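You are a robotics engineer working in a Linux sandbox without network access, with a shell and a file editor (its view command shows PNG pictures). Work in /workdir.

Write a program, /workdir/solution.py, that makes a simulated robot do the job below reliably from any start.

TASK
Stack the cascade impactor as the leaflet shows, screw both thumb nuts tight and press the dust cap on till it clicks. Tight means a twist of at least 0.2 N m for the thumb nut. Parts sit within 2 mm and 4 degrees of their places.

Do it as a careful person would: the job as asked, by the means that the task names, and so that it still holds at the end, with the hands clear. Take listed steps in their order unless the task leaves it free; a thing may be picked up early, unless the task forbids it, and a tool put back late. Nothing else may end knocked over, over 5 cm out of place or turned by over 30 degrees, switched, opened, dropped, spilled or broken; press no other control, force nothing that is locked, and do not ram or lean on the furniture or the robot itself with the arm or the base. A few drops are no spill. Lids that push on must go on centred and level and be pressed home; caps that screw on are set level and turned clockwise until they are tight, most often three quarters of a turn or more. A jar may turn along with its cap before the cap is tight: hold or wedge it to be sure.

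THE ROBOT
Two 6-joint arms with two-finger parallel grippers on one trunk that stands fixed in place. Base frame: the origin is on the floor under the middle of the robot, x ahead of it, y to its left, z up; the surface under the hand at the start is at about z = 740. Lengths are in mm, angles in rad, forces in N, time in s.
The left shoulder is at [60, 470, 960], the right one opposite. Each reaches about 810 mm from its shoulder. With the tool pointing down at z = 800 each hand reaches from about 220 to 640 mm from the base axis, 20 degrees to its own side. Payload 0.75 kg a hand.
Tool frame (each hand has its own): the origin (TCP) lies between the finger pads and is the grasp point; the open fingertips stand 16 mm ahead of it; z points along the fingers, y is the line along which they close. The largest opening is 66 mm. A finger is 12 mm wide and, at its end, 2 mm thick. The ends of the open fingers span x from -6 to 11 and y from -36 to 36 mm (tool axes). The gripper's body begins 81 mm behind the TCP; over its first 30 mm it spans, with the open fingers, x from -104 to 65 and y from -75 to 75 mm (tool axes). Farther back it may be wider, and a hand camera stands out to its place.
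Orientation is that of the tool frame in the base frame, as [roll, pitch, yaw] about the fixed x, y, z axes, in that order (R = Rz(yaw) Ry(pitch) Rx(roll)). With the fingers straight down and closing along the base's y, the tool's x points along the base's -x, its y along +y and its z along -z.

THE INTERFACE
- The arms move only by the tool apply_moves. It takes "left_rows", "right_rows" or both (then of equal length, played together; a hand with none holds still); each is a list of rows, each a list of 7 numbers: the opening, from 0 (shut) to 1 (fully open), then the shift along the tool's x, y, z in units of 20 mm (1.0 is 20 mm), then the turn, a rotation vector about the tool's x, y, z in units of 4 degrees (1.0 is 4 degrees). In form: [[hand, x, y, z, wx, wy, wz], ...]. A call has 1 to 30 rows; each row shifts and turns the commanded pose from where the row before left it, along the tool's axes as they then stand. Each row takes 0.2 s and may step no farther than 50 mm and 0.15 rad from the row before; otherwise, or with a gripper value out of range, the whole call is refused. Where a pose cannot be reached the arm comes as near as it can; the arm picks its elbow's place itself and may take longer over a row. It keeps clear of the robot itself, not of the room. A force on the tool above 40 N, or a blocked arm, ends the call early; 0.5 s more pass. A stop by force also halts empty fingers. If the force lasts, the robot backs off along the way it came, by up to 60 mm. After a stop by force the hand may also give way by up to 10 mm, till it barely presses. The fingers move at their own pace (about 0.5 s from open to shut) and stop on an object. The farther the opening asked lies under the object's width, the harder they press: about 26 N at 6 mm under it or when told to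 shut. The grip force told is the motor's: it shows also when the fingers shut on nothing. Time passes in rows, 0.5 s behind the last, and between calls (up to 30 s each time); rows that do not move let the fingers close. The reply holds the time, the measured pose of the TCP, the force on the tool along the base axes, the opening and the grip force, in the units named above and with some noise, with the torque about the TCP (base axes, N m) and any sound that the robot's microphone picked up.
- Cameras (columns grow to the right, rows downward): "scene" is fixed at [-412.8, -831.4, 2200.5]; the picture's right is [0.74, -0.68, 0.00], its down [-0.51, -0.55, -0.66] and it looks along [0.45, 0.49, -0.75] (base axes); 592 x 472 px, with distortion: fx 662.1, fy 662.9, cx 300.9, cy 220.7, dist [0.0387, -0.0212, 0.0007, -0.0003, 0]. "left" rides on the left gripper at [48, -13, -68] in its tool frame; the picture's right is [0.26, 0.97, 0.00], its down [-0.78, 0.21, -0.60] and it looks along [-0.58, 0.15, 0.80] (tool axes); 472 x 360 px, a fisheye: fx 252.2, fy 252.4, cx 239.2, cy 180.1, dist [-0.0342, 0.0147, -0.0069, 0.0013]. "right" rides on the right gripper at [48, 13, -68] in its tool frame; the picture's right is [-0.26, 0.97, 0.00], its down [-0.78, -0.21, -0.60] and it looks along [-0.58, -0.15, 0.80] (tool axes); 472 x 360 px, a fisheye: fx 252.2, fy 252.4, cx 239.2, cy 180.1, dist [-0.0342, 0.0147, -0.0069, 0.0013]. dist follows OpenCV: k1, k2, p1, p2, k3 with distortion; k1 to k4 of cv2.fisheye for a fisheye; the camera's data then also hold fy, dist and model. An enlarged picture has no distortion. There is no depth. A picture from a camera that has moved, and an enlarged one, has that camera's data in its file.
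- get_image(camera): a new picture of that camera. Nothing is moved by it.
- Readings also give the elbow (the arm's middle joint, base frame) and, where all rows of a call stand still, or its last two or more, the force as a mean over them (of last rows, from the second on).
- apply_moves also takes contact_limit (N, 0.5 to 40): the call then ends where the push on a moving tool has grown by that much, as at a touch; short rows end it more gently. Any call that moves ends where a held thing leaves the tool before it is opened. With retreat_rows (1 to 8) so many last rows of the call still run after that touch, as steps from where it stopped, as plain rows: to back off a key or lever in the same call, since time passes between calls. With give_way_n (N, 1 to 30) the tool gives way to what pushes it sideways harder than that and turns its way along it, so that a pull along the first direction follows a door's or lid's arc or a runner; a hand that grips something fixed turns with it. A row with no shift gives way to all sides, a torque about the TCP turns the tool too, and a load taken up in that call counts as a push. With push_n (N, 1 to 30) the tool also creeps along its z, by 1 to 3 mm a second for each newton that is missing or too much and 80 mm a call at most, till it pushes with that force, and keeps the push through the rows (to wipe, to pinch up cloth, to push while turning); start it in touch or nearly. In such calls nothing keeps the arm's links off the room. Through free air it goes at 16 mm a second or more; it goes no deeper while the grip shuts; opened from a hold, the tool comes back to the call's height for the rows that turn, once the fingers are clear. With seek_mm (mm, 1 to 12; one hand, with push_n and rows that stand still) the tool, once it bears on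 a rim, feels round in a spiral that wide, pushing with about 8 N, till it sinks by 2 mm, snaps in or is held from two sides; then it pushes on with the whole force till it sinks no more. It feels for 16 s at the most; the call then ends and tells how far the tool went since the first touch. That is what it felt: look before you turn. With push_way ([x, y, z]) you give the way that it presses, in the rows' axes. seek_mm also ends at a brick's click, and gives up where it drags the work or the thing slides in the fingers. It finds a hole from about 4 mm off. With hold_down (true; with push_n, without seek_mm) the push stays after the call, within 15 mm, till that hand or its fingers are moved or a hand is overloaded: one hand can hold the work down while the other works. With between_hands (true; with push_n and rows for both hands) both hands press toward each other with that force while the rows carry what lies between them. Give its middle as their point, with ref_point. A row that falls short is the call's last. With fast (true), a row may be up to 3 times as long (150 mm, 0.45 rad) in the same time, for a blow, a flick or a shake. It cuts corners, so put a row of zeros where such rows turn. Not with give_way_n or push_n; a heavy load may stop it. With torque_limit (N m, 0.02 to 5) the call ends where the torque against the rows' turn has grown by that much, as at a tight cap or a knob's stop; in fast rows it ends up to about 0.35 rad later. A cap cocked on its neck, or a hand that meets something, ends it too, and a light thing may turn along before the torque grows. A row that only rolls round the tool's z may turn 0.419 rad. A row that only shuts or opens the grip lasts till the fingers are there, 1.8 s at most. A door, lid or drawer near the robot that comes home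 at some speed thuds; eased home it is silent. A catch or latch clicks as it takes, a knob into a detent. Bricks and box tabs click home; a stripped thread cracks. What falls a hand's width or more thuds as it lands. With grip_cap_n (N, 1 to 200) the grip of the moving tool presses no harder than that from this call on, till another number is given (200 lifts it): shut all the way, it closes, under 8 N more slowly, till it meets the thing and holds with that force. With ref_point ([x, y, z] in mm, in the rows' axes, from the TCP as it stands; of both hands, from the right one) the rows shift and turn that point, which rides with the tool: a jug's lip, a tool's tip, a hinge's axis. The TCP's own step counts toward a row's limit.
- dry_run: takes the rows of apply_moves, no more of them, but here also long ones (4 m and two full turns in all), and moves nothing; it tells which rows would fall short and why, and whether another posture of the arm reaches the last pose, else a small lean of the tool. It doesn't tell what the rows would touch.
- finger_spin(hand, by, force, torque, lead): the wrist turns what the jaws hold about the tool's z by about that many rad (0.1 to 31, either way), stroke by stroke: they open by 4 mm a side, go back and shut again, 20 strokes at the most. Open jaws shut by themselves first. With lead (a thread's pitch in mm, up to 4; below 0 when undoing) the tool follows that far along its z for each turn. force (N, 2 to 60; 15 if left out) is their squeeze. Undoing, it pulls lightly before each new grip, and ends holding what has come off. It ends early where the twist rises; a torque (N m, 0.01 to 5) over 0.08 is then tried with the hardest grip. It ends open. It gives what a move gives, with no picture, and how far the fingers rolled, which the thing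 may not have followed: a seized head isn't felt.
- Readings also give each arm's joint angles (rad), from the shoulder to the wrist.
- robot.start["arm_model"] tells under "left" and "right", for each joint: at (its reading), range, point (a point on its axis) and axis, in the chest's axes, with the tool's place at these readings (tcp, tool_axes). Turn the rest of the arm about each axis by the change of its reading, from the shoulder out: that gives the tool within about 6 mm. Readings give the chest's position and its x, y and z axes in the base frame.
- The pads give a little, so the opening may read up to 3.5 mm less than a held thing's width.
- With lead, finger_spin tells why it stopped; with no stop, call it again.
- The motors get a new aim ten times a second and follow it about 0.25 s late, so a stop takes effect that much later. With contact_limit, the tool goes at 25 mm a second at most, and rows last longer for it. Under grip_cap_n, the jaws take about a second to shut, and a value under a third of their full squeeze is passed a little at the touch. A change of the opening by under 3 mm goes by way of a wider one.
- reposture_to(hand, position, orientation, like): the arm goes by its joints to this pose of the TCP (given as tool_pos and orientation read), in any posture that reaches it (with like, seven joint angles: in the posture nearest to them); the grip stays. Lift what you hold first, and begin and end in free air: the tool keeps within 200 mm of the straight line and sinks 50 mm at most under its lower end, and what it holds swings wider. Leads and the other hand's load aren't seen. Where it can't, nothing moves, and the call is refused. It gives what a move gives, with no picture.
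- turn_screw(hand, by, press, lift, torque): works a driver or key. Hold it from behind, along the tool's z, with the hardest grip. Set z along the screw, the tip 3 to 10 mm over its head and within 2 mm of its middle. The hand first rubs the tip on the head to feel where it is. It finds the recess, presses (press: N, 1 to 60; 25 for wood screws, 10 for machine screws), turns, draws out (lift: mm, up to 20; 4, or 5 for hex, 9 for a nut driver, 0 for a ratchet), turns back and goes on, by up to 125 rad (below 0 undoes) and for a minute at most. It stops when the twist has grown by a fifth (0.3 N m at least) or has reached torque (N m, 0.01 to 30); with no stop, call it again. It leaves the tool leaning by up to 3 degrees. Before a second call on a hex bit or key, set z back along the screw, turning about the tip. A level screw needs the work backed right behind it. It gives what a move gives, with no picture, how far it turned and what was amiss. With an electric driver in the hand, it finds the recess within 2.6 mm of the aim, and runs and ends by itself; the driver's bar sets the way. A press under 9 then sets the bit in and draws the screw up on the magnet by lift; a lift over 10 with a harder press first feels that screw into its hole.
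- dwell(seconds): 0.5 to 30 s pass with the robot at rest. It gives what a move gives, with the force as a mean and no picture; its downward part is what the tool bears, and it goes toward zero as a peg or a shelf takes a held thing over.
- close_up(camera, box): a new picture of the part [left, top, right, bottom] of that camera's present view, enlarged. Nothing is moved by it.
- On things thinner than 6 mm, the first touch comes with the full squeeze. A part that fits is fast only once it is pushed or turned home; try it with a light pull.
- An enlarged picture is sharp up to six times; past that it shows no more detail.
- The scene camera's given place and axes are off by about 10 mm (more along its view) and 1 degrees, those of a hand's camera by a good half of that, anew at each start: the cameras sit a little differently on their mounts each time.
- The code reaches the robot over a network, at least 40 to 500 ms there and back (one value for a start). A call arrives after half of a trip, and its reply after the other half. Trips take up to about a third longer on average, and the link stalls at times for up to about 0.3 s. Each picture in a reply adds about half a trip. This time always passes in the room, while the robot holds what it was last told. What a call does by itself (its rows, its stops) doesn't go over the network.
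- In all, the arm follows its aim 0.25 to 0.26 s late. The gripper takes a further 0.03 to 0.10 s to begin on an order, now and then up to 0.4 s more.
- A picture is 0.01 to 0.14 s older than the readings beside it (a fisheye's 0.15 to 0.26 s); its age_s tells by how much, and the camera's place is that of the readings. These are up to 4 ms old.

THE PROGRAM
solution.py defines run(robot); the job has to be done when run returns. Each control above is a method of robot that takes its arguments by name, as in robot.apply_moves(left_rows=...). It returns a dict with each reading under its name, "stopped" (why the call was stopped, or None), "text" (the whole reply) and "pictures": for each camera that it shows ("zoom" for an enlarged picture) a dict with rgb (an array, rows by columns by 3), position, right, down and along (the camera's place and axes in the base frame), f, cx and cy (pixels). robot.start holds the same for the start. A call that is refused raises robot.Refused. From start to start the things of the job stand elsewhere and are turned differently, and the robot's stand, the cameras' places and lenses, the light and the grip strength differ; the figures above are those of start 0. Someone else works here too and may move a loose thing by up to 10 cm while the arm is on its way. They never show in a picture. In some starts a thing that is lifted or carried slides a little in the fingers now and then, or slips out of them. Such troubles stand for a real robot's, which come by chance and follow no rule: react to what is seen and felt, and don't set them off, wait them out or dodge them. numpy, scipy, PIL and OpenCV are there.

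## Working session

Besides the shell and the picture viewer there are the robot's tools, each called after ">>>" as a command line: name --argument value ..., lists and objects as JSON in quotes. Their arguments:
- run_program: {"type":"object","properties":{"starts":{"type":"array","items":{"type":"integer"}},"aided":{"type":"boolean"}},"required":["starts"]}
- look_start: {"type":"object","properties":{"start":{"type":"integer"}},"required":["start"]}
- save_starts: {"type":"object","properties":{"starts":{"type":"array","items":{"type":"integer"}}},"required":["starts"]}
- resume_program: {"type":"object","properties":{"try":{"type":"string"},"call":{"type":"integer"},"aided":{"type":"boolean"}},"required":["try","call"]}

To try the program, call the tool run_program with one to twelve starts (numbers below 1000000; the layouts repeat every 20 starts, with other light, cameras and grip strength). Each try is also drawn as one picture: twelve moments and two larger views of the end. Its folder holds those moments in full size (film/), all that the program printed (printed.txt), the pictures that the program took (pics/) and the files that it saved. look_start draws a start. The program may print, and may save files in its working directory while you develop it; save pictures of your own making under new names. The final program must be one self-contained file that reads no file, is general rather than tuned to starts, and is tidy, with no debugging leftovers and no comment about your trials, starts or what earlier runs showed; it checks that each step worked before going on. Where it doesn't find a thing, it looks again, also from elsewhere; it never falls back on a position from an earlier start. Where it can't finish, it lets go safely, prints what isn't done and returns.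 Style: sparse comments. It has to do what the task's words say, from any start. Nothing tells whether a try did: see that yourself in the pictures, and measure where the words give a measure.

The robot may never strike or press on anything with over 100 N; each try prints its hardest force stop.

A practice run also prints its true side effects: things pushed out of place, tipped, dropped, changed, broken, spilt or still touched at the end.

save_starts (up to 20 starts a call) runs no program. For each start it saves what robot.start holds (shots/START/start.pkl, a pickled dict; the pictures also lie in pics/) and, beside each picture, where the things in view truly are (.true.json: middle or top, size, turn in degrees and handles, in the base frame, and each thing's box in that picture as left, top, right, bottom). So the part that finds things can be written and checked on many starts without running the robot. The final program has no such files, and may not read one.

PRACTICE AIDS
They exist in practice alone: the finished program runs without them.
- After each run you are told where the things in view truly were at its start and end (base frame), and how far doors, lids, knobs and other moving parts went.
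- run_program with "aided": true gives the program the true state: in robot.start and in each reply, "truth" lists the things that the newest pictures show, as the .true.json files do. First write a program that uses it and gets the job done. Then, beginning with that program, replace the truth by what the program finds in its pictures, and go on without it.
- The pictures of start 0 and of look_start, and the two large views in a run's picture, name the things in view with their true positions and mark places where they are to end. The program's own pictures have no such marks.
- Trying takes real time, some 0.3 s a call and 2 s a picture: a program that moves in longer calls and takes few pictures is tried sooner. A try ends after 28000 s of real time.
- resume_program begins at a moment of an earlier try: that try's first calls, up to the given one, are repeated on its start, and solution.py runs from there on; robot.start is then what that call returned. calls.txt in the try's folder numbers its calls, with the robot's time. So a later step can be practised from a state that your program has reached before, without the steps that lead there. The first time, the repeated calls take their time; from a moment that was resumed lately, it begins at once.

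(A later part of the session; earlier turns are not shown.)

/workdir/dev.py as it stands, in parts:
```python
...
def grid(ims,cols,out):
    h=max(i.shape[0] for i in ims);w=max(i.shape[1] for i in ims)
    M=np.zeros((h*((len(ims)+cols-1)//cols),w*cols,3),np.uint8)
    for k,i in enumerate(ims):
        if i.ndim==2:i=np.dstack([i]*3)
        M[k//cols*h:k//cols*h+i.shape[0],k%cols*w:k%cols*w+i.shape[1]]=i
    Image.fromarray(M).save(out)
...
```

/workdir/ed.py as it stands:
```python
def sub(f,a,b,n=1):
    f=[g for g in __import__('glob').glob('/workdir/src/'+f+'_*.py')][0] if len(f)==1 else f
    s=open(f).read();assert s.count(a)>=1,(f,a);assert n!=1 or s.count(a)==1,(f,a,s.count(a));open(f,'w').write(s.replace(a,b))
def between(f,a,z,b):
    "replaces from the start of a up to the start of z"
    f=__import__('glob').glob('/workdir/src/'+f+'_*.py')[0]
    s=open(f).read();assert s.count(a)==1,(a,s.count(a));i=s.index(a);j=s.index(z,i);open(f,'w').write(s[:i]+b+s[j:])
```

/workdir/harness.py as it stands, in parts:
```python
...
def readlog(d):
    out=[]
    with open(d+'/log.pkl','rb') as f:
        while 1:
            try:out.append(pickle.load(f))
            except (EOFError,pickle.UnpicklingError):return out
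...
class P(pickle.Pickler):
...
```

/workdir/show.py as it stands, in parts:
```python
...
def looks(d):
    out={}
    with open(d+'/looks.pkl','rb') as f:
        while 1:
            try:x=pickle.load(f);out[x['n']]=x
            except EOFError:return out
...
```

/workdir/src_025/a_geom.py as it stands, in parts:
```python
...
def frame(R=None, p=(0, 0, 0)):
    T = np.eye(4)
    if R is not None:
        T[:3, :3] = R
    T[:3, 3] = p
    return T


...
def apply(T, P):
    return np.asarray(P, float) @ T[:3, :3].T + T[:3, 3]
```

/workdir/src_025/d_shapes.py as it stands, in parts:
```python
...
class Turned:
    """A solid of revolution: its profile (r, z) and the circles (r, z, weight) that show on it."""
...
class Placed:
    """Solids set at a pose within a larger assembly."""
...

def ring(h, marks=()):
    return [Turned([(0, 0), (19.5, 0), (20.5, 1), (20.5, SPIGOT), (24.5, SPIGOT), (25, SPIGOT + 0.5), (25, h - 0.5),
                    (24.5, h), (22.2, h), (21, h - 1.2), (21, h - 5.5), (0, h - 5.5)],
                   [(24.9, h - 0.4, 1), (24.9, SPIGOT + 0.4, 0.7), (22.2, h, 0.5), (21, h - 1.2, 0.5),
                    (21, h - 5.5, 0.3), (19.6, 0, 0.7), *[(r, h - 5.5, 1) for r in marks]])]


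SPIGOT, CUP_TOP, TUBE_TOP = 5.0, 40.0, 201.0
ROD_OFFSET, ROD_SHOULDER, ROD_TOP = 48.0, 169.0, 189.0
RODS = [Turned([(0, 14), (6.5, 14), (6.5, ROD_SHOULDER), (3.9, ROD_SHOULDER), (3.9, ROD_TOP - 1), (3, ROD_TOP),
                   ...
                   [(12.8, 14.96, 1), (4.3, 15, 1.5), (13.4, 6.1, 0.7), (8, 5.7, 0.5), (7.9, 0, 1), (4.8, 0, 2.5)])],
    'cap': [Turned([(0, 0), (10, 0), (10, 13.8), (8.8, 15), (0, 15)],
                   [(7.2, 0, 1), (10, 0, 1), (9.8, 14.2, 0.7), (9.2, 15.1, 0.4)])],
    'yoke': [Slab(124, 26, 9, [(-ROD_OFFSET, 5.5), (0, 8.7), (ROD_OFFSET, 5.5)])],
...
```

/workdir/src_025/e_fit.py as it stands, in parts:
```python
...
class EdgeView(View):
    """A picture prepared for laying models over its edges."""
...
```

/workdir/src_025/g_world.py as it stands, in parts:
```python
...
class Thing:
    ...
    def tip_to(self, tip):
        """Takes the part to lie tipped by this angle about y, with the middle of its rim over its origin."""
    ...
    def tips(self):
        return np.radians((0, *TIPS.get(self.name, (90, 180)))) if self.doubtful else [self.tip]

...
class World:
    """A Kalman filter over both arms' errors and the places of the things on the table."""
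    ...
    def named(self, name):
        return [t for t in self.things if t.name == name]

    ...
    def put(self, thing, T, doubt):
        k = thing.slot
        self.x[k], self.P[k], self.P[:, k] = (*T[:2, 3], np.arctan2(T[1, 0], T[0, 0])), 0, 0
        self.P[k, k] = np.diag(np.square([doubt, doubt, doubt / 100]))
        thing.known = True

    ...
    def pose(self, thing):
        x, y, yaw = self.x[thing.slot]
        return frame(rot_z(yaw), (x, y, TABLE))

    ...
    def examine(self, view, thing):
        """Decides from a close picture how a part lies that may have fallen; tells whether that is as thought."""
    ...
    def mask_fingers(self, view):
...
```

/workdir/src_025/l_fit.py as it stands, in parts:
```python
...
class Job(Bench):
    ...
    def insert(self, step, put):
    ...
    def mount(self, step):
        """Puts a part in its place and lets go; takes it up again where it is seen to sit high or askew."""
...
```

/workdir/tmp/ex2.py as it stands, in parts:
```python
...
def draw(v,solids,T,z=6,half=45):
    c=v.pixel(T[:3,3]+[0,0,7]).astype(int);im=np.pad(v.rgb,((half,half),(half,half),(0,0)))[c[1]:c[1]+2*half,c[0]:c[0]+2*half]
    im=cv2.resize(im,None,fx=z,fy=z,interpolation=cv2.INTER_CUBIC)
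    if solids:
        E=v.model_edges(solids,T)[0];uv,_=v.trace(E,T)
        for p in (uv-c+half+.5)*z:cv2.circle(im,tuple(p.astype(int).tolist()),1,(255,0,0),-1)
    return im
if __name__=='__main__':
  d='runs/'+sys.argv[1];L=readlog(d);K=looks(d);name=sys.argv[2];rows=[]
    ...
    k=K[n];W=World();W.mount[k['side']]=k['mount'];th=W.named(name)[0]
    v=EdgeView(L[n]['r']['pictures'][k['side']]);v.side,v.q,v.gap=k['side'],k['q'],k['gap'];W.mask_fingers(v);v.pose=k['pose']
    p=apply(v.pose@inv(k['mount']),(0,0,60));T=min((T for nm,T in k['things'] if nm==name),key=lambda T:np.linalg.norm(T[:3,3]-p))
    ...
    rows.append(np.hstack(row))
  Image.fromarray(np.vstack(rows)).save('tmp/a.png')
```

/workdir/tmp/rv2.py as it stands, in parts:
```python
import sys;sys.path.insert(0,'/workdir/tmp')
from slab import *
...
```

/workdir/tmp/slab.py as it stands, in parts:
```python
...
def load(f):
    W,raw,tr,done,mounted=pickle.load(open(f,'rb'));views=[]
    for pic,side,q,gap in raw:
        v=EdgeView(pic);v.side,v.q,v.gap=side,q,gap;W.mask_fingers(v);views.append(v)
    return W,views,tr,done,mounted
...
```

```bash
cd /workdir && export OMP_NUM_THREADS=1 && for k in 11 13 14 16 23 28 29 32 37; do echo "## $k"; grep -E " (bow|draw|drawn|wring|shove) " runs/025_start$k/out.txt | python -c "
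import sys,re
for l in sys.stdin:
    if ' bow ' in l:
        v=[float(x) for x in re.findall(r'-?\d+\.\d*',l)];p=list(zip(v[::2],v[1::2]));m=max(p,key=lambda a:a[0]**2+a[1]**2);print(l.split()[0],'bow',p.index(m),m,end=' | ')
    elif 'wring' in l:print(l.split()[0],'W',[round(float(x)) for x in re.findall(r'-?\d+\.\d*',l)],end=' | ')
    else:print(re.sub(' +',' ',l.strip()),end=' | ')
print()"; done; cat tmp/bow.py
```

```text
## 11
419 bow 3 (0.4, -2.0) | 419 draw green stage left [13.9 75. ] | 430 drawn [ 0.7 -0.1 0.4] 49.6 | 440 bow 7 (-0.8, 0.7) | 644 W [4, 6, 26, 33, 31, 26, 23, 24, 19, 11, 7, 9, 23, 23] | 663 W [3, 7, 21, 28, 38, 27, 24, 23, 16, 17, 12, 5, 14, 29] | 671 bow 4 (-0.8, 0.8) | 861 W [0, 3, 13, 7, 3, 19, 18, 28, 23, 20, 19, 17, 12, 11] | 880 W [6, 5, 13, 5, 4, 15, 21, 30, 26, 23, 20, 16, 15, 7] | 889 bow 4 (-1.2, 0.6) | 889 draw collection plate left [13.3 75. ] | 899 drawn [0.6 0.6 0.1] 49.6 | 909 bow 7 (-1.0, 0.3) | 956 bow 7 (-1.2, 0.0) | 956 draw yellow stage left [13.4 75. ] | 965 drawn [ 0. 0.3 -0. ] 49.6 | 975 bow 7 (-1.1, -0.0) | 
## 13
367 bow 7 (-0.3, -0.5) | 555 W [3, -1, 8, 8, 14, 25, 35, 43] | 569 W [-1, -2, 8, 4, 11, 24, 34, 45] | 579 bow 7 (-0.4, -1.2) | 587 bow 6 (-0.4, -1.1) | 595 shove [23.1 43.8 0.4] [ 0.4 -11.8 4.2] | 597 shove [31.2 78.9 0.3] [ 0.4 -11.6 3.5] | 799 W [-1, 3, 20, 30, 35, 33, 31, 25, 17, 17, 11, 7, 2, 19] | 815 W [2, 0, 6, 13, 22, 31, 38, 39] | 824 bow 4 (0.1, -2.6) | 824 draw collection plate left [ 2.5 75. ] | 837 drawn [-0.1 -2.9 0.4] 49.4 | 848 bow 3 (0.0, -2.6) | 848 draw collection plate left [ 2. 75.] | 860 drawn [ 0.3 -2.2 -0.1] 49.7 | 871 bow 3 (-0.1, -2.3) | 871 draw green stage left [ 1.6 75. ] | 886 drawn [ 0.3 -1.9 0.2] 49.4 | 935 shove [ 9.9 -30.3 -1.9] [-0.3 10.7 3.2] | 937 shove [ 9.9 -65.9 -1.6]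 [ 4.5 6.9 -1.3] | 947 bow 4 (-0.5, -1.9) | 947 draw collection plate right [-10.3 75. ] | 958 drawn [ 1. -1. -0.3] 49.1 | 968 bow 4 (-0.1, -1.3) | 968 draw green stage right [-10.2 75. ] | 978 drawn [ 1.6 -1.1 -0.5] 48.6 | 988 bow 3 (0.1, -1.0) | 
## 14
466 bow 1 (1.0, 0.8) | 466 draw blue stage right [29. 66.] | 478 drawn [ 0.5 -0.3 0.1] 48.8 | 487 bow 6 (-0.7, -2.3) | 487 draw collection plate left [23.9 75. ] | 498 drawn [-0.2 0.4 0.3] 49.0 | 509 bow 5 (-1.4, -0.3) | 509 draw yellow stage left [23.4 75. ] | 521 drawn [0.7 0.4 0.3] 49.2 | 684 W [3, 1, 33, 39, 41, 38] | 695 W [1, -2, 25, 42, 40, 38] | 704 bow 6 (-0.5, -1.6) | 704 draw collection plate left [28.2 75. ] | 718 drawn [ 0.4 -0.5 -0. ] 49.5 | 729 bow 4 (-0.7, -1.2) | 729 draw yellow stage left [23.2 75. ] | 739 drawn [ 0.4 -0.4 0.1] 49.2 | 750 bow 5 (-1.0, -0.9) | 750 draw yellow stage left [22.9 75. ] | 762 drawn [1.1 0. 0.2] 49.2 | 970 W [4, 6, 21, 12, 23, 29, 46] | 984 W [4, 4, 18, 14, 21, 30, 39, 46] | 992 bow 5 (-1.1, -0.5) | 1037 bow 5 (-1.3, -0.2) | 1037 draw yellow stage left [24.3 75. ] | 1049 drawn [ 1.3 0.9 -0.4] 49.5 | 1060 bow 5 (-1.3, -0.2) | 1060 draw yellow stage left [24.4 75. ] | 1072 drawn [0.5 0.5 0.1] 49.2 | 1083 bow 5 (-1.2, -0.5) | 1083 draw yellow stage left [24.3 75. ] | 1095 drawn [0.6 0.3 0.1] 49.2 | 
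## 16
527 bow 4 (-1.3, -0.8) | 527 draw collection plate right [115.8 75. ] | 539 drawn [ 0.3 0.4 -0.2] 49.5 | 550 bow 7 (0.6, 0.3) | 713 W [4, 3, 11, 8, 14, 17, 29, 40, 33] | 732 W [-1, -1, 12, 8, 5, 14, 22, 32, 28, 25, 23, 19, 14, 9] | 742 bow 5 (0.3, 0.7) | 926 W [3, 2, 29, 21, 23, 13, 17, 7, 12, 22, 31, 35, 28, 22] | 946 W [2, 3, 29, 20, 24, 18, 14, 11, 4, 14, 20, 34, 27, 27] | 956 bow 7 (0.6, 0.6) | 1004 bow 4 (0.4, 0.6) | 
## 23
470 bow 4 (-0.5, -2.3) | 470 draw collection plate left [-11.4 75. ] | 481 drawn [-0.1 -0.8 0.5] 49.3 | 490 bow 4 (-0.7, -0.7) | 674 W [2, 3, 26, 19, 17, 15, 9, 12, 25, 30, 38, 27, 26, 26] | 692 W [4, 2, 29, 29, 21, 22, 12, 7, 14, 21, 35, 42] | 702 bow 2 (0.6, -0.5) | 873 W [0, -1, 5, 9, 19, 30, 38, 31, 24, 18, 18, 14, 11, 7] | 892 W [-3, -1, 11, 5, 19, 28, 38, 30, 31, 27, 19, 13, 11, 4] | 902 bow 1 (0.7, -0.5) | 944 bow 0 (0.9, -0.2) | 
## 28
315 bow 4 (0.2, -1.6) | 315 draw collection plate left [11.7 75. ] | 326 drawn [0.3 0.4 1.1] 49.0 | 336 bow 5 (-0.7, -0.1) | 545 W [2, 5, 31, 39, 46, 48] | 558 W [3, 5, 14, 26, 27, 44, 34] | 566 bow 5 (-0.2, -2.3) | 566 draw yellow stage left [12.3 75. ] | 576 drawn [ 0.3 -1.7 0.2] 49.7 | 586 bow 5 (-0.2, -2.1) | 586 draw collection plate left [12.2 75. ] | 598 drawn [-0.3 -0.8 0.6] 49.2 | 608 bow 5 (-0.7, -1.4) | 608 draw collection plate left [12.1 75. ] | 619 drawn [ 0.3 -0.9 0.2] 49.1 | 811 W [1, -1, 35, 29, 22, 18, 12, 5, 2, 12, 34, 41] | 830 W [-2, 3, 35, 27, 24, 17, 18, 9, -4, 13, 22, 40] | 839 bow 5 (-0.9, -1.2) | 839 draw yellow stage left [12.2 75. ] | 849 drawn [0.6 0.1 0.1] 49.6 | 859 bow 5 (-1.1, -0.8) | 859 draw yellow stage left [11.9 75. ] | 869 drawn [0.8 0.3 0.1] 49.5 | 879 bow 5 (-1.1, -0.5) | 879 draw yellow stage left [12. 75.] | 889 drawn [0.8 0.2 0.3] 49.5 | 940 bow 6 (-1.3, -0.6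) | 940 draw yellow stage left [11.9 75. ] | 947 drawn [ 0.5 -0.2 0.3] 49.6 | 957 bow 5 (-1.5, -0.6) | 957 draw collection plate left [12. 75.] | 966 drawn [-0.5 -0.2 0.1] 49.3 | 976 bow 5 (-1.2, -0.5) | 976 draw collection plate left [12. 75.] | 986 drawn [ 1. -0.4 -0. ] 49.3 | 
## 29
364 bow 3 (1.2, -1.1) | 364 draw green stage left [14.4 75. ] | 375 drawn [1.7 1. 0.3] 49.7 | 384 bow 3 (-0.6, 1.6) | 384 draw green stage left [14.3 75. ] | 397 drawn [ 0.9 -0.7 0.2] 49.7 | 406 bow 6 (0.1, -1.5) | 589 W [3, 0, 18, 14, 8, 9, 20, 24, 33, 30, 40] | 611 W [-2, 2, 29, 26, 18, 16, 8, 1, 12, 22, 29, 30, 26, 24] | 619 bow 6 (-0.2, -1.5) | 619 draw collection plate left [13.9 75. ] | 631 drawn [ 0.5 -0.2 0.2] 49.7 | 640 bow 6 (-0.0, -1.5) | 640 draw collection plate left [13.8 75. ] | 652 drawn [ 0.2 -1.3 0.7] 49.7 | 661 bow 6 (-0.3, -1.2) | 661 draw collection plate left [13.9 75. ] | 672 drawn [ 0.8 -0.7 0.2] 49.7 | 851 W [0, 0, 20, 11, 5, 7, 14, 29, 30, 34, 40] | 871 W [4, 1, 27, 20, 18, 13, 6, 7, 16, 30, 40, 45] | 882 bow 4 (-0.4, -0.6) | 926 bow 7 (-0.6, -1.0) | 932 bow 7 (-0.5, -1.1) | 938 bow 7 (-0.7, -0.9) | 
## 32
334 bow 4 (0.8, -0.9) | 520 W [1, 2, 32, 35, 27, 28, 25, 21, 17, 13, 9, 19, 23, 30] | 532 W [0, -1, 21, 29, 40, 31] | 543 bow 7 (0.6, 1.3) | 549 bow 5 (0.8, 0.9) | 549 draw yellow stage left [-99.8 75. ] | 560 drawn [-0.3 -0.7 0.3] 49.1 | 570 bow 7 (0.3, 1.0) | 826 W [2, 5, 21, 17, 12, 12, 24, 34, 39] | 842 W [2, 1, 18, 18, 16, 9, 23, 31, 42] | 851 bow 6 (-0.3, 1.1) | 896 bow 6 (-0.4, 1.4) | 896 draw yellow stage left [-99.9 75. ] | 905 drawn [-0.2 0.2 0.1] 49.6 | 915 bow 5 (0.3, 1.3) | 915 draw yellow stage left [-100.1 75. ] | 925 drawn [0.4 0.4 0.1] 49.3 | 935 bow 5 (0.1, 1.0) | 
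## 37
375 bow 6 (-0.1, -1.2) | 375 draw collection plate left [-7.1 75. ] | 385 drawn [ 0.1 -0.4 0.5] 49.1 | 394 bow 1 (-0.2, -0.7) | 566 W [1, 1, 12, 10, 3, 13, 25, 30, 30, 26, 23, 21, 14, 17] | 586 W [3, -1, 18, 12, 11, -1, 18, 20, 31, 25, 21, 23, 17, 15] | 597 bow 0 (-0.1, -0.8) | 866 W [4, 6, 24, 24, 17, 18, 8, 6, 9, 15, 27, 31, 25, 20] | 885 W [6, 6, 28, 32, 24, 15, 13, 11, 11, 15, 22, 36, 23, 23] | 895 bow 4 (1.9, -0.4) | 895 draw green stage left [-4.5 75. ] | 906 drawn [1.6 1.3 0.3] 49.2 | 915 bow 3 (1.2, 0.2) | 915 draw collection plate left [-4.7 75. ] | 928 drawn [1.3 0.4 0.3] 49.0 | 937 bow 3 (1.0, 0.4) | 985 bow 3 (0.8, 0.3) | 
# mid-stack offset from the base axis over time, in the program's base frame
import sys,glob,re;sys.path[:0]=['/workdir/src','/workdir']
from harness import *
from l_fit import *
for run in sys.argv[1:]:
    d='runs/'+run;L=readlog(d);f=glob.glob(d+'/state_11_*')[0];n0=int(re.search(r'_(\d+)\.pkl',f).group(1));W=restore(f).world;y0=W.x[W.base.slot][2]
    ev={}
    for l in open(d+'/out.txt'):
        w=l.split()
        if w[1] in('nut','wring','==','screw','press') and int(w[0])>=n0:ev[int(w[0])]=w[1]
    out=[];acc=[]
    for e in L[n0:]:
        tr=e['r']['truth'];b=[t for t in tr if 'base' in t['name']][0];y=np.radians(b['yaw']);y+=np.pi*(np.cos(y-y0)<0)
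        B=frame(rot_z(y),(*b['centre'][:2],739.3));o=sorted((apply(inv(B),t['centre']) for t in tr if t is not b and t['size'][0]==50),key=lambda o:o[2])
        if len(o)==10:acc.append(np.r_[np.mean(o[3:7],0)[:2],o[9][:2]])
        if e['n'] in ev and acc and (ev[e['n']]!='nut' or len(acc)>25) or e is L[-1]:
            m=np.mean(acc,0);acc=[];out.append(f"{ev.get(e['n'],'end')[:2]}({m[0]:.1f},{m[1]:.1f})")
    print(run,' '.join(out))
```

```bash
cd /workdir && export OMP_NUM_THREADS=1 && cat > tmp/bow2.py <<'E'
import sys,glob,re;sys.path[:0]=['/workdir/src','/workdir']
from harness import *
from l_fit import *
from show import looks
np.set_printoptions(precision=1,suppress=True,linewidth=200)
for d in sorted(glob.glob(f'runs/{sys.argv[1]}_start*')):
    o=[l for l in open(d+'/out.txt') if ' bow ' in l]
    if not o:continue
    L=readlog(d);K=looks(d);D=[];C=[]
    for l in o:
        n=int(l.split()[0]);m=np.array([float(x) for x in re.findall(r'-?\d+\.\d*',l)]).reshape(-1,2)
        tr=L[n]['r']['truth'];b=[t for t in tr if 'base' in t['name']][0]
        r=np.array(sorted((t['centre'] for t in tr if t['size'][0]==50),key=lambda c:c[2]))[:,:2]-b['centre'][:2]
        if len(r)<10:continue
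        t=(r[:-2]+r[1:-1]+r[2:])/3;D.append(m-t)
        ks=sorted(k for k in K if k<=n)[-2:];C.append([np.degrees(np.arctan2(*(K[k]['pose'][:2,3]-b['centre'][:2])[::-1])) for k in ks])
    D=np.array(D);print(d[5:],'cams',np.median(C,0).round(),'bias low/mid/top',D.mean(0)[0],D.mean(0)[4],D.mean(0)[7],'sd',D.std(0).mean(0),'final max',np.linalg.norm(r,axis=1).max().round(1))
E
python tmp/bow2.py 025
```

```text
025_start11 cams [  98. -170.] bias low/mid/top [-0.5  0. ] [-0.1  0.1] [-0.1 -0. ] sd [0.3 0.3] final max 1.0
025_start13 cams [-98. 170.] bias low/mid/top [-0.1 -0.2] [-0.2 -0.3] [-0.1 -0.1] sd [0.2 0.3] final max 1.0
025_start14 cams [-160.  -67.] bias low/mid/top [ 0.3 -0.5] [ 0.3 -0.4] [ 0.3 -0.3] sd [0.4 0.3] final max 1.0
025_start16 cams [175.  86.] bias low/mid/top [0.1 0.2] [0.2 0.2] [0.1 0.2] sd [0.2 0.3] final max 0.0
025_start23 cams [174.  83.] bias low/mid/top [-0.2 -0.2] [-0.1 -0.2] [0.1 0.2] sd [0.3 0.3] final max 1.4
025_start28 cams [  99. -171.] bias low/mid/top [ 0.1 -0.3] [0.1 0.1] [0.4 0.2] sd [0.3 0.3] final max 1.4
025_start29 cams [175.  87.] bias low/mid/top [ 0.2 -0.3] [ 0.4 -0.3] [ 0.3 -0.1] sd [0.2 0.4] final max 1.4
025_start32 cams [168.  79.] bias low/mid/top [-0.1 -0.1] [-0.3 -0.1] [-0.3 -0.4] sd [0.3 0.2] final max 1.4
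025_start37 cams [176.  85.] bias low/mid/top [-0.1  0.1] [ 0.  -0.2] [-0.1 -0.1] sd [0.3 0.4] final max 1.4
```

View /workdir/runs/025_start13/film.png

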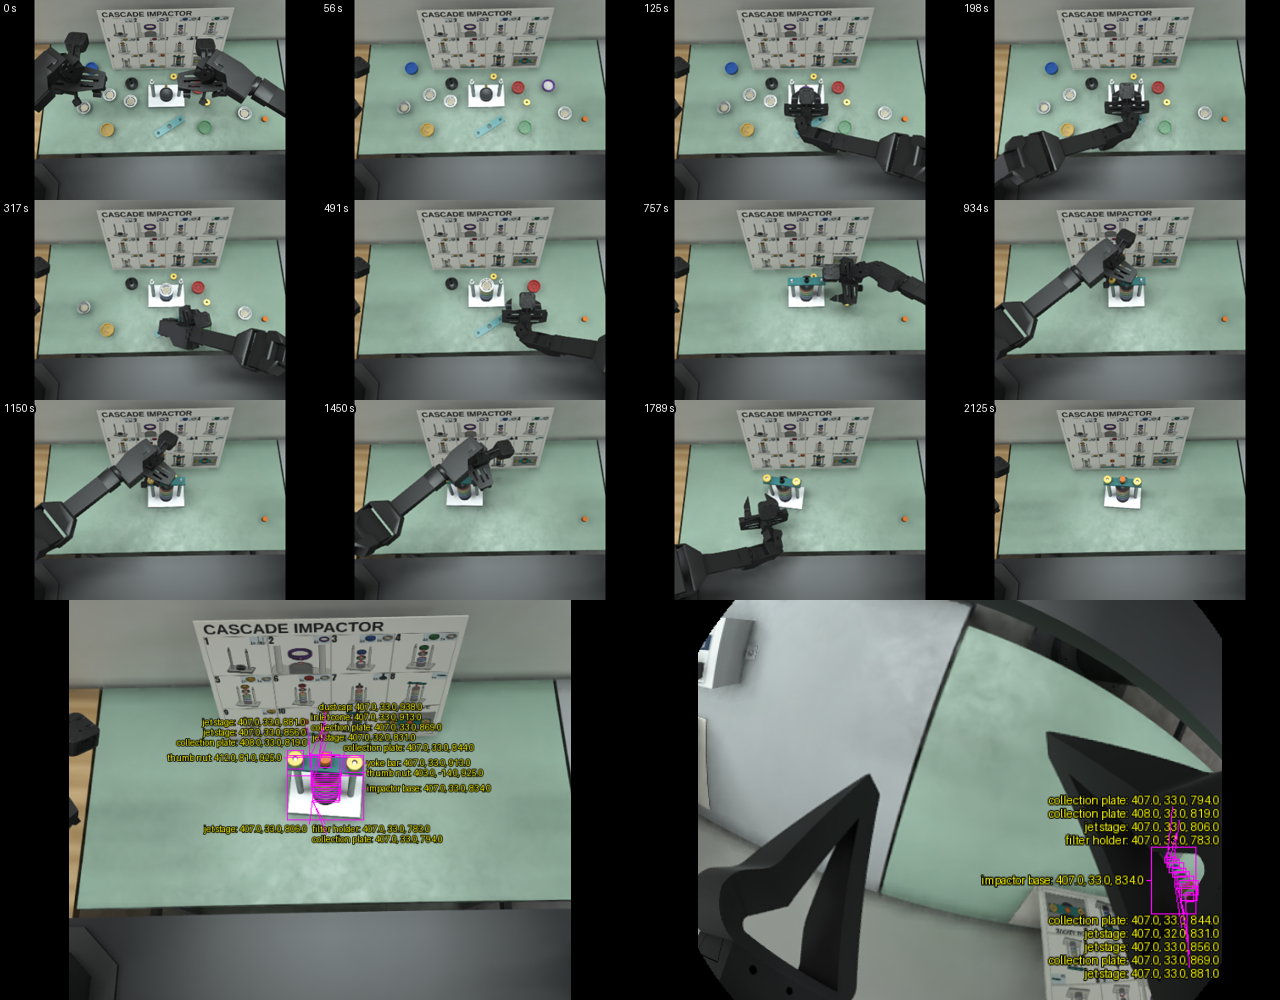

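```bash
cd /workdir && for k in 1000 1107 1209; do echo "## $k"; grep -E " (GOAL|tipped|TRUE|WRONG|examine|SETBACK|==)" runs/025_start$k/out.txt | python -c "
import sys,re
for l in sys.stdin:
    if ' examine ' in l:
        f=eval(l[l.index('['):]);print('  ',l.split()[0],'ex',{t:max(m for tt,y,m in f if tt==t) for t,_,_ in f},end=' ')
    else:print(re.sub(' +',' ',l.strip())[:150])"; done
```

```text
## 1000
28 GOAL thumb nut 90
29 == thumb nut right [2.5 0. 0.4] [ 50. 270. 53. 0. 55.]
31 SETBACK the thumb nut is not where it was
64 == thumb nut right [2.7 0.1 0.4] [ 10. 270. 53. 0. 53.7]
66 SETBACK the thumb nut is not where it was
99 == thumb nut right [2.6 0.4 0.2] [-170. 90. -37. 0. 62.3]
118 tipped thumb nut 90 [(0, [490.0, -417.0, 747.0]), (90, [283.0, -300.0, 753.0])]
150 GOAL thumb nut 180
151 == thumb nut right [2.2 0.1 0.1] [ 0.9 90. -30. 0. 2.6]
   153 ex {0: 0.39, 46: 0.38, 90: 0.61, 180: 0.31} 153 TRUE thumb nut 90 1.0 [283.0, -300.0, 753.0] thought 90 [ 276.4 -305.4 -88.4]
153 tipped thumb nut 90 [(0, [490.0, -417.0, 747.0]), (90, [283.0, -300.0, 753.0])]
154 == thumb nut right [1.7 0.4 0. ] [-88.4 40. -37. 0. 63.6]
158 SETBACK the thumb nut is not between the fingers
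192 == thumb nut right [2. 0.1 0.6] [ 1.6 130. 53. 0. 56.3]
198 SETBACK the fingers missed the thumb nut
231 == thumb nut right [4.6 2.6 0.6] [359.3 130. 53. 0. 56.2]
238 SETBACK the fingers missed the thumb nut
270 GOAL thumb nut 0
271 == thumb nut right [2.2 0.3 0.6] [ 97.5 -90. 53. 0. 55.8]
287 tipped thumb nut 0 [(0, [490.0, -417.0, 747.0]), (0, [284.0, -303.0, 747.0])]
287 GOAL blue stage 90
290 == blue stage left [2.2 0.5 0.2] [-100. 45. -37. 0. 67.5]
306 tipped blue stage 90 []
338 GOAL blue stage 180
339 == blue stage left [2.5 0.7 0.2] [ 43.2 40. -37. 0. 48.2]
   342 ex {0: 0.33, 90: 0.78, 180: 0.37} 342 TRUE jet stage 90 134.0 [454.0, 262.0, 765.0] thought 90 [ 457.8 261.5 -135.7]
342 tipped blue stage 90 []
343 == blue stage left [2.7 0.2 1.1] [ 44.3 -120. 53. 0. 58.8]
361 tipped blue stage 180 []
393 GOAL blue stage 0
394 == blue stage left [2.9 0.9 0.3] [-120. 225. -37. 0. 54.2]
   396 ex {0: 0.71, 90: 0.33, 180: 0.44} 396 TRUE jet stage 0 -63.0 [460.0, 261.0, 749.0] thought 0 [460.7 257.4 -0.1]
396 tipped blue stage 0 []
## 1107
28 GOAL dust cap 90
29 == dust cap right [2.1 0.4 0.2] [-40. 135. -37. 0. 66.3]
49 tipped dust cap 90 [(90, [363.0, -76.0, 750.0])]
82 GOAL dust cap 180
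83 == dust cap right [2.2 0.6 0.2] [-44.1 120. -37. 0. 65.9]
   86 ex {0: 0.02, 90: 0.11, 180: 0.2} 86 TRUE dust cap 90 -126.0 [298.0, -24.0, 750.0] thought 180 [357.2 -92.5 -44.1]
86 WRONG
   86 ex {90: 0.11} 86 tipped dust cap 90 [(90, [298.0, -24.0, 750.0])]
87 == dust cap right [3.9 0.1 0.2] [ 1.6 180. 0. 0. 4.9]
89 SETBACK the dust cap is not where it was
122 == dust cap right [2.4 0.4 0.3] [143.5 -20. -37. 0. 69. ]
142 tipped dust cap 180 [(180, [305.0, -15.0, 748.0])]
175 GOAL dust cap 0
175 GOAL collection plate 90
176 == collection plate right [2.2 0.5 0.2] [-10. 135. -37. 0. 64.7]
194 tipped collection plate 90 [(0, [384.0, -95.0, 748.0]), (0, [455.0, 396.0, 748.0]), (0, [353.0, 419.0, 748.0]), (0, [345.0, 213.0, 748.0])]
227 GOAL collection plate 180
228 == collection plate right [2.5 0.2 0.8] [120. 315. 53. 0. 56.5]
   231 ex {0: 0.85, 90: 0.15, 180: 0.56} 231 TRUE collection plate 0 -12.0 [384.0, -95.0, 748.0] thought 0 [381.4 -99.8 0.1]
246 tipped collection plate 90 [(0, [416.0, -103.0, 748.0]), (0, [455.0, 396.0, 748.0]), (0, [353.0, 419.0, 748.0]), (0, [345.0, 213.0, 748.0])]
247 == collection plate right [3.1 0.3 1.2] [315.5 -10. 53. 0. 54.3]
   249 ex {0: 0.06, 90: 0.12, 180: 0.07} 249 TRUE collection plate 0 -167.0 [416.0, -103.0, 748.0] thought 90 [395.3 -86.6 -28.9]
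249 WRONG
   249 ex {0: 0.06} 249 tipped collection plate 0 [(0, [416.0, -103.0, 748.0]), (0, [455.0, 396.0, 748.0]), (0, [353.0, 419.0, 748.0]), (0, [345.0, 213.0, 748.0])]
250 == collection plate right [2.5 0.2 0.8] [130. 315. 53. 0. 55.8]
253 SETBACK the collection plate is not where it was
287 == collection plate right [3.2 0.5 0.8] [-80. 315. 53. 0. 39.8]
304 tipped collection plate 90 [(90, [387.0, -75.0, 765.0]), (0, [455.0, 396.0, 748.0]), (0, [353.0, 419.0, 748.0]), (0, [345.0, 213.0, 748.0])]
305 == collection plate right [3.1 0.3 1.2] [315.6 -10. 53. 0. 54.3]
   307 ex {0: 0.1, 90: 0.57, 180: 0.13} 307 TRUE collection plate 90 -135.0 [387.0, -75.0, 765.0] thought 90 [381.9 -77.6 134.8]
324 tipped collection plate 180 [(180, [384.0, -75.0, 748.0]), (0, [455.0, 396.0, 748.0]), (0, [353.0, 419.0, 748.0]), (0, [345.0, 213.0, 748.0])]
357 GOAL collection plate 0
358 == collection plate right [3. 1.2 0.3] [-10. 315. -37. 0. 44.1]
   361 ex {0: 0.27, 90: 0.2, 180: 0.54} 361 TRUE collection plate 180 -110.0 [384.0, -75.0, 748.0] thought 180 [379.9 -80.9 0. ]
375 tipped collection plate 90 [(90, [383.0, -76.0, 765.0]), (0, [455.0, 396.0, 748.0]), (0, [353.0, 419.0, 748.0]), (0, [345.0, 213.0, 748.0])]
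376 == collection plate right [2.2 0.7 0.2] [315.2 130. -37. 0. 66. ]
   378 ex {0: 0.26, 90: 0.72, 180: 0.32} 378 TRUE collection plate 90 -135.0 [383.0, -76.0, 765.0] thought 90 [378.7 -79.6 134.1]
392 tipped collection plate 0 [(0, [381.0, -76.0, 748.0]), (0, [455.0, 396.0, 748.0]), (0, [353.0, 419.0, 748.0]), (0, [345.0, 213.0, 748.0])]
## 1209
28 GOAL inlet cone 90
29 == inlet cone right [3.6 1.5 0.8] [-20. -90. -37. 0. 45.]
46 tipped inlet cone 90 [(115, [287.0, 129.0, 757.0])]
79 GOAL inlet cone 0
80 == inlet cone left [1.9 0.1 0.5] [ -89.8 -160. 53. 0. 51.9]
   82 ex {0: 0.13, 90: 0.31, 114: 0.71} 82 TRUE inlet cone 115 32.0 [287.0, 129.0, 757.0] thought 114 [278.9 152.7 -90.3]
99 tipped inlet cone 0 [(0, [293.0, 151.0, 767.0])]
99 GOAL filter holder 90
101 == filter holder right [2.2 0. 0.7] [ 10. 270. 53. 0. 55.9]
120 tipped filter holder 90 [(90, [442.0, -372.0, 765.0])]
153 GOAL filter holder 180
154 == filter holder right [1.9 0.5 0.1] [ 89.9 -40. -37. 0. 63.9]
   156 ex {0: 0.24, 90: 0.81, 180: 0.33} 156 TRUE filter holder 90 179.0 [442.0, -372.0, 765.0] thought 90 [ 440. -360.4 90.3]
170 tipped filter holder 180 [(180, [443.0, -368.0, 748.0])]
202 GOAL filter holder 0
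```

```bash
cd /workdir && export OMP_NUM_THREADS=1 && cat > tmp/ex3.py <<'E'
import sys;sys.path.insert(0,'/workdir/tmp')
from ex2 import *
import os
CASES=[('025_start1000','blue stage',342,90),('025_start1000','blue stage',361,0),('025_start16','blue stage',None,180),('025_start11','yellow stage',None,180),
('025_start1107','dust cap',49,90),('025_start1107','dust cap',142,180),('025_start1107','collection plate',307,90),('025_start1107','collection plate',324,180),('025_start1107','collection plate',361,180),
('025_start1107','collection plate',378,90),('025_start1209','filter holder',156,90),('025_start1209','filter holder',120,90),('025_start1209','filter holder',170,180),('025_start1000','thumb nut',153,90),('025_start1000','thumb nut',158,90),('025_start1000','thumb nut',118,90)]
def cases():
    if os.path.exists('tmp/lies.pkl'):return pickle.load(open('tmp/lies.pkl','rb'))
    out=[];last=None
    for run,name,n,tip in CASES:
        d='runs/'+run
        if run!=last:L=readlog(d);K=looks(d);last=run
        for n in [n] if n else [int(l.split()[0]) for l in open(d+'/out.txt') if ' examine '+name in l]:
            k=K[n];p=apply(k['pose']@inv(k['mount']),(0,0,60));T=min((T for nm,T in k['things'] if nm==name),key=lambda T:np.linalg.norm(T[:3,3]-p))
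            tr=min(L[n]['r']['truth'],key=lambda t:np.linalg.norm(T[:3,3]-t['centre']))
            out.append((run,n,name,tr,k,L[n]['r']['pictures'][k['side']],T))
    pickle.dump(out,open('tmp/lies.pkl','wb'));return out
def setup(c):
    run,n,name,tr,k,pic,T=c;W=World();W.mount[k['side']]=k['mount'];th=W.named(name)[0]
    v=EdgeView(pic);v.side,v.q,v.gap=k['side'],k['q'],k['gap'];W.mask_fingers(v);v.pose=k['pose'];W.put(th,T,2);th.doubtful=True
    return W,v,th
if __name__=='__main__':
    ims=[];g_world.note=lambda *a:None
    for c in cases():
        W,v,th=setup(c);T=c[-1];half=50 if th.kind.radius<20 else 75;z=150//half
        tip=min(th.tips(),key=lambda a:abs(np.degrees(a)-c[3]['tilt']));th.doubtful=False;th.tip_to(tip);W.examine(v,th);P=W.pose(th)
        a=draw(v,None,P@frame(None,(0,0,th.kind.height/2-7)),z,half);cv2.putText(a,f"{c[1]} t{c[3]['tilt']}",(5,18),0,.6,(255,255,0),2);ims.append(a)
    from dev import grid
    grid(ims,6,'tmp/a.png')
E
python tmp/ex3.py
```

```text
(no output)
```

View /workdir/tmp/a.png

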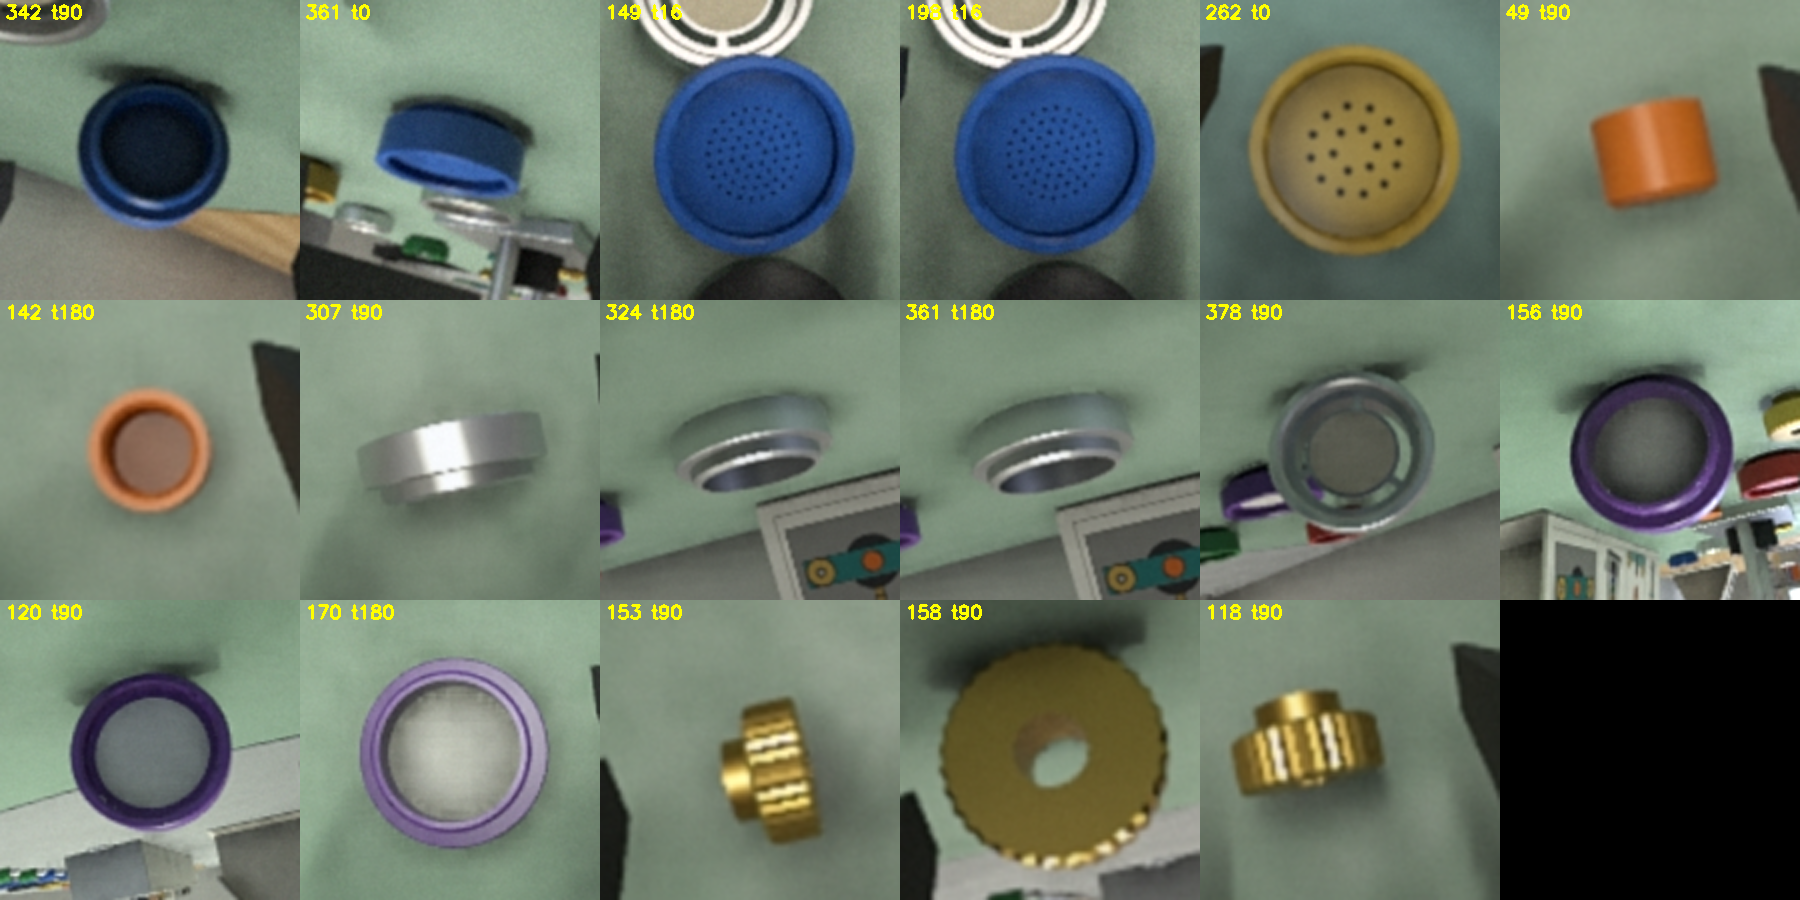

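```bash
cd /workdir && export OMP_NUM_THREADS=1 && python - <<'E'
from ed import *
between('d','def ring(h, marks=()):','SPIGOT, CUP_TOP','''def ring(h, marks=()):
    return [Turned([(0, h - 7), *UNDERSIDE, (24.5, SPIGOT), (25, SPIGOT + 0.5), (25, h - 0.5),
                    (24.5, h), (22.2, h), (21, h - 1.2), (21, h - 5.5), (0, h - 5.5)],
                   [(24.9, h - 0.4, 1), (24.9, SPIGOT + 0.4, 0.7), (22.2, h, 0.5), (21, h - 1.2, 0.5),
                    (21, h - 5.5, 0.3), *[(r, h - 5.5, 1) for r in marks], *UNDER_CIRCLES])]


''')
sub('d',"(0, h - 7), *UNDERSIDE,","(0, h - 7), (BORE, h - 7), *UNDERSIDE,")
sub('d',"SPIGOT, CUP_TOP, TUBE_TOP = 5.0, 40.0, 201.0\n","""SPIGOT, BORE, CUP_TOP, TUBE_TOP = 5.0, 17.0, 40.0, 201.0
UNDERSIDE = [(BORE, 0), (19.5, 0), (20.5, 1), (20.5, SPIGOT)]
UNDER_CIRCLES = [(BORE, 0, 1.5), (19.6, 0, 0.7), (20.6, SPIGOT - 0.1, 0.3)]
""")
sub('d',"""    'cap': [Turned([(0, 0), (10, 0), (10, 13.8), (8.8, 15), (0, 15)],
                   [(7.2, 0, 1), (10, 0, 1),""","""    'cap': [Turned([(0, 11), (7.2, 11), (7.2, 0), (10, 0), (10, 13.8), (8.8, 15), (0, 15)],
                   [(7.1, 10.9, 1), (7.4, 0, 1), (10, 0, 1),""")
E
cat > tmp/ex4.py <<'E'
import sys;sys.path.insert(0,'/workdir/tmp')
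from ex3 import *
ims=[];N=[];g_world.note=lambda *a:N.append(a)
for c in cases():
    W,v,th=setup(c);T=c[-1];half=50 if th.kind.radius<20 else 75;z=150//half
    W.examine(v,th);P=W.pose(th);print(c[1],c[2][:5],c[3]['tilt'],sorted(set(N[-1][2]),key=lambda f:-f[-1])[:4])
    a=draw(v,[Placed(th.solids,frame(None,(0,0,7-th.kind.height/2)))],P@frame(None,(0,0,th.kind.height/2-7)),z,half);cv2.putText(a,f"{c[1]} t{c[3]['tilt']}",(5,18),0,.6,(255,255,0),2);ims.append(a)
from dev import grid
grid(ims,6,'tmp/a.png')
E
python tmp/ex4.py
```

```text
342 blue  90 [(90, -136, 0.77), (90, 52, 0.71), (90, -117, 0.7), (0, 43, 0.33)]
361 blue  0 [(0, 60, 0.75), (180, 60, 0.39), (90, 85, 0.26), (90, 33, 0.24)]
149 blue  16 [(180, 0, 0.49), (0, 0, 0.47), (90, -121, 0.27), (90, 151, 0.19)]
198 blue  16 [(0, 0, 0.48), (180, 0, 0.48), (90, -164, 0.23), (90, -117, 0.22)]
262 yello 0 [(0, 0, 0.61), (180, 0, 0.43), (90, 33, 0.14), (90, -16, 0.13)]
49 dust  90 [(90, 135, 0.71), (90, -44, 0.55), (0, 135, 0.51), (90, 45, 0.47)]
142 dust  180 [(180, -21, 0.87), (0, -21, 0.73), (90, 72, 0.37), (90, 84, 0.37)]
307 colle 90 [(90, 135, 0.6), (90, -45, 0.47), (90, -132, 0.16), (180, 135, 0.15)]
324 colle 180 [(180, 170, 0.66), (0, 170, 0.3), (90, -106, 0.29), (90, 64, 0.28)]
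361 colle 180 [(180, 0, 0.67), (0, 0, 0.27), (90, -123, 0.19), (90, -14, 0.13)]
378 colle 90 [(90, 134, 0.72), (90, -47, 0.59), (90, -31, 0.53), (0, 135, 0.25)]
156 filte 90 [(90, -91, 0.75), (90, -90, 0.75), (90, 108, 0.59), (0, 90, 0.23)]
120 filte 90 [(90, 89, 0.82), (90, 91, 0.81), (180, 89, 0.22), (0, 90, 0.19)]
170 filte 180 [(180, -40, 0.78), (0, -40, 0.65), (90, -145, 0.18), (90, -126, 0.15)]
153 thumb 90 [(90, -88, 0.61), (90, 90, 0.58), (0, 1, 0.39), (46, -178, 0.38)]
158 thumb 90 [(90, 88, 0.65), (90, 82, 0.6), (46, 83, 0.5), (46, 60, 0.35)]
118 thumb 90 [(90, 177, 0.54), (90, 91, 0.51), (90, 1, 0.46), (46, -147, 0.4)]
```

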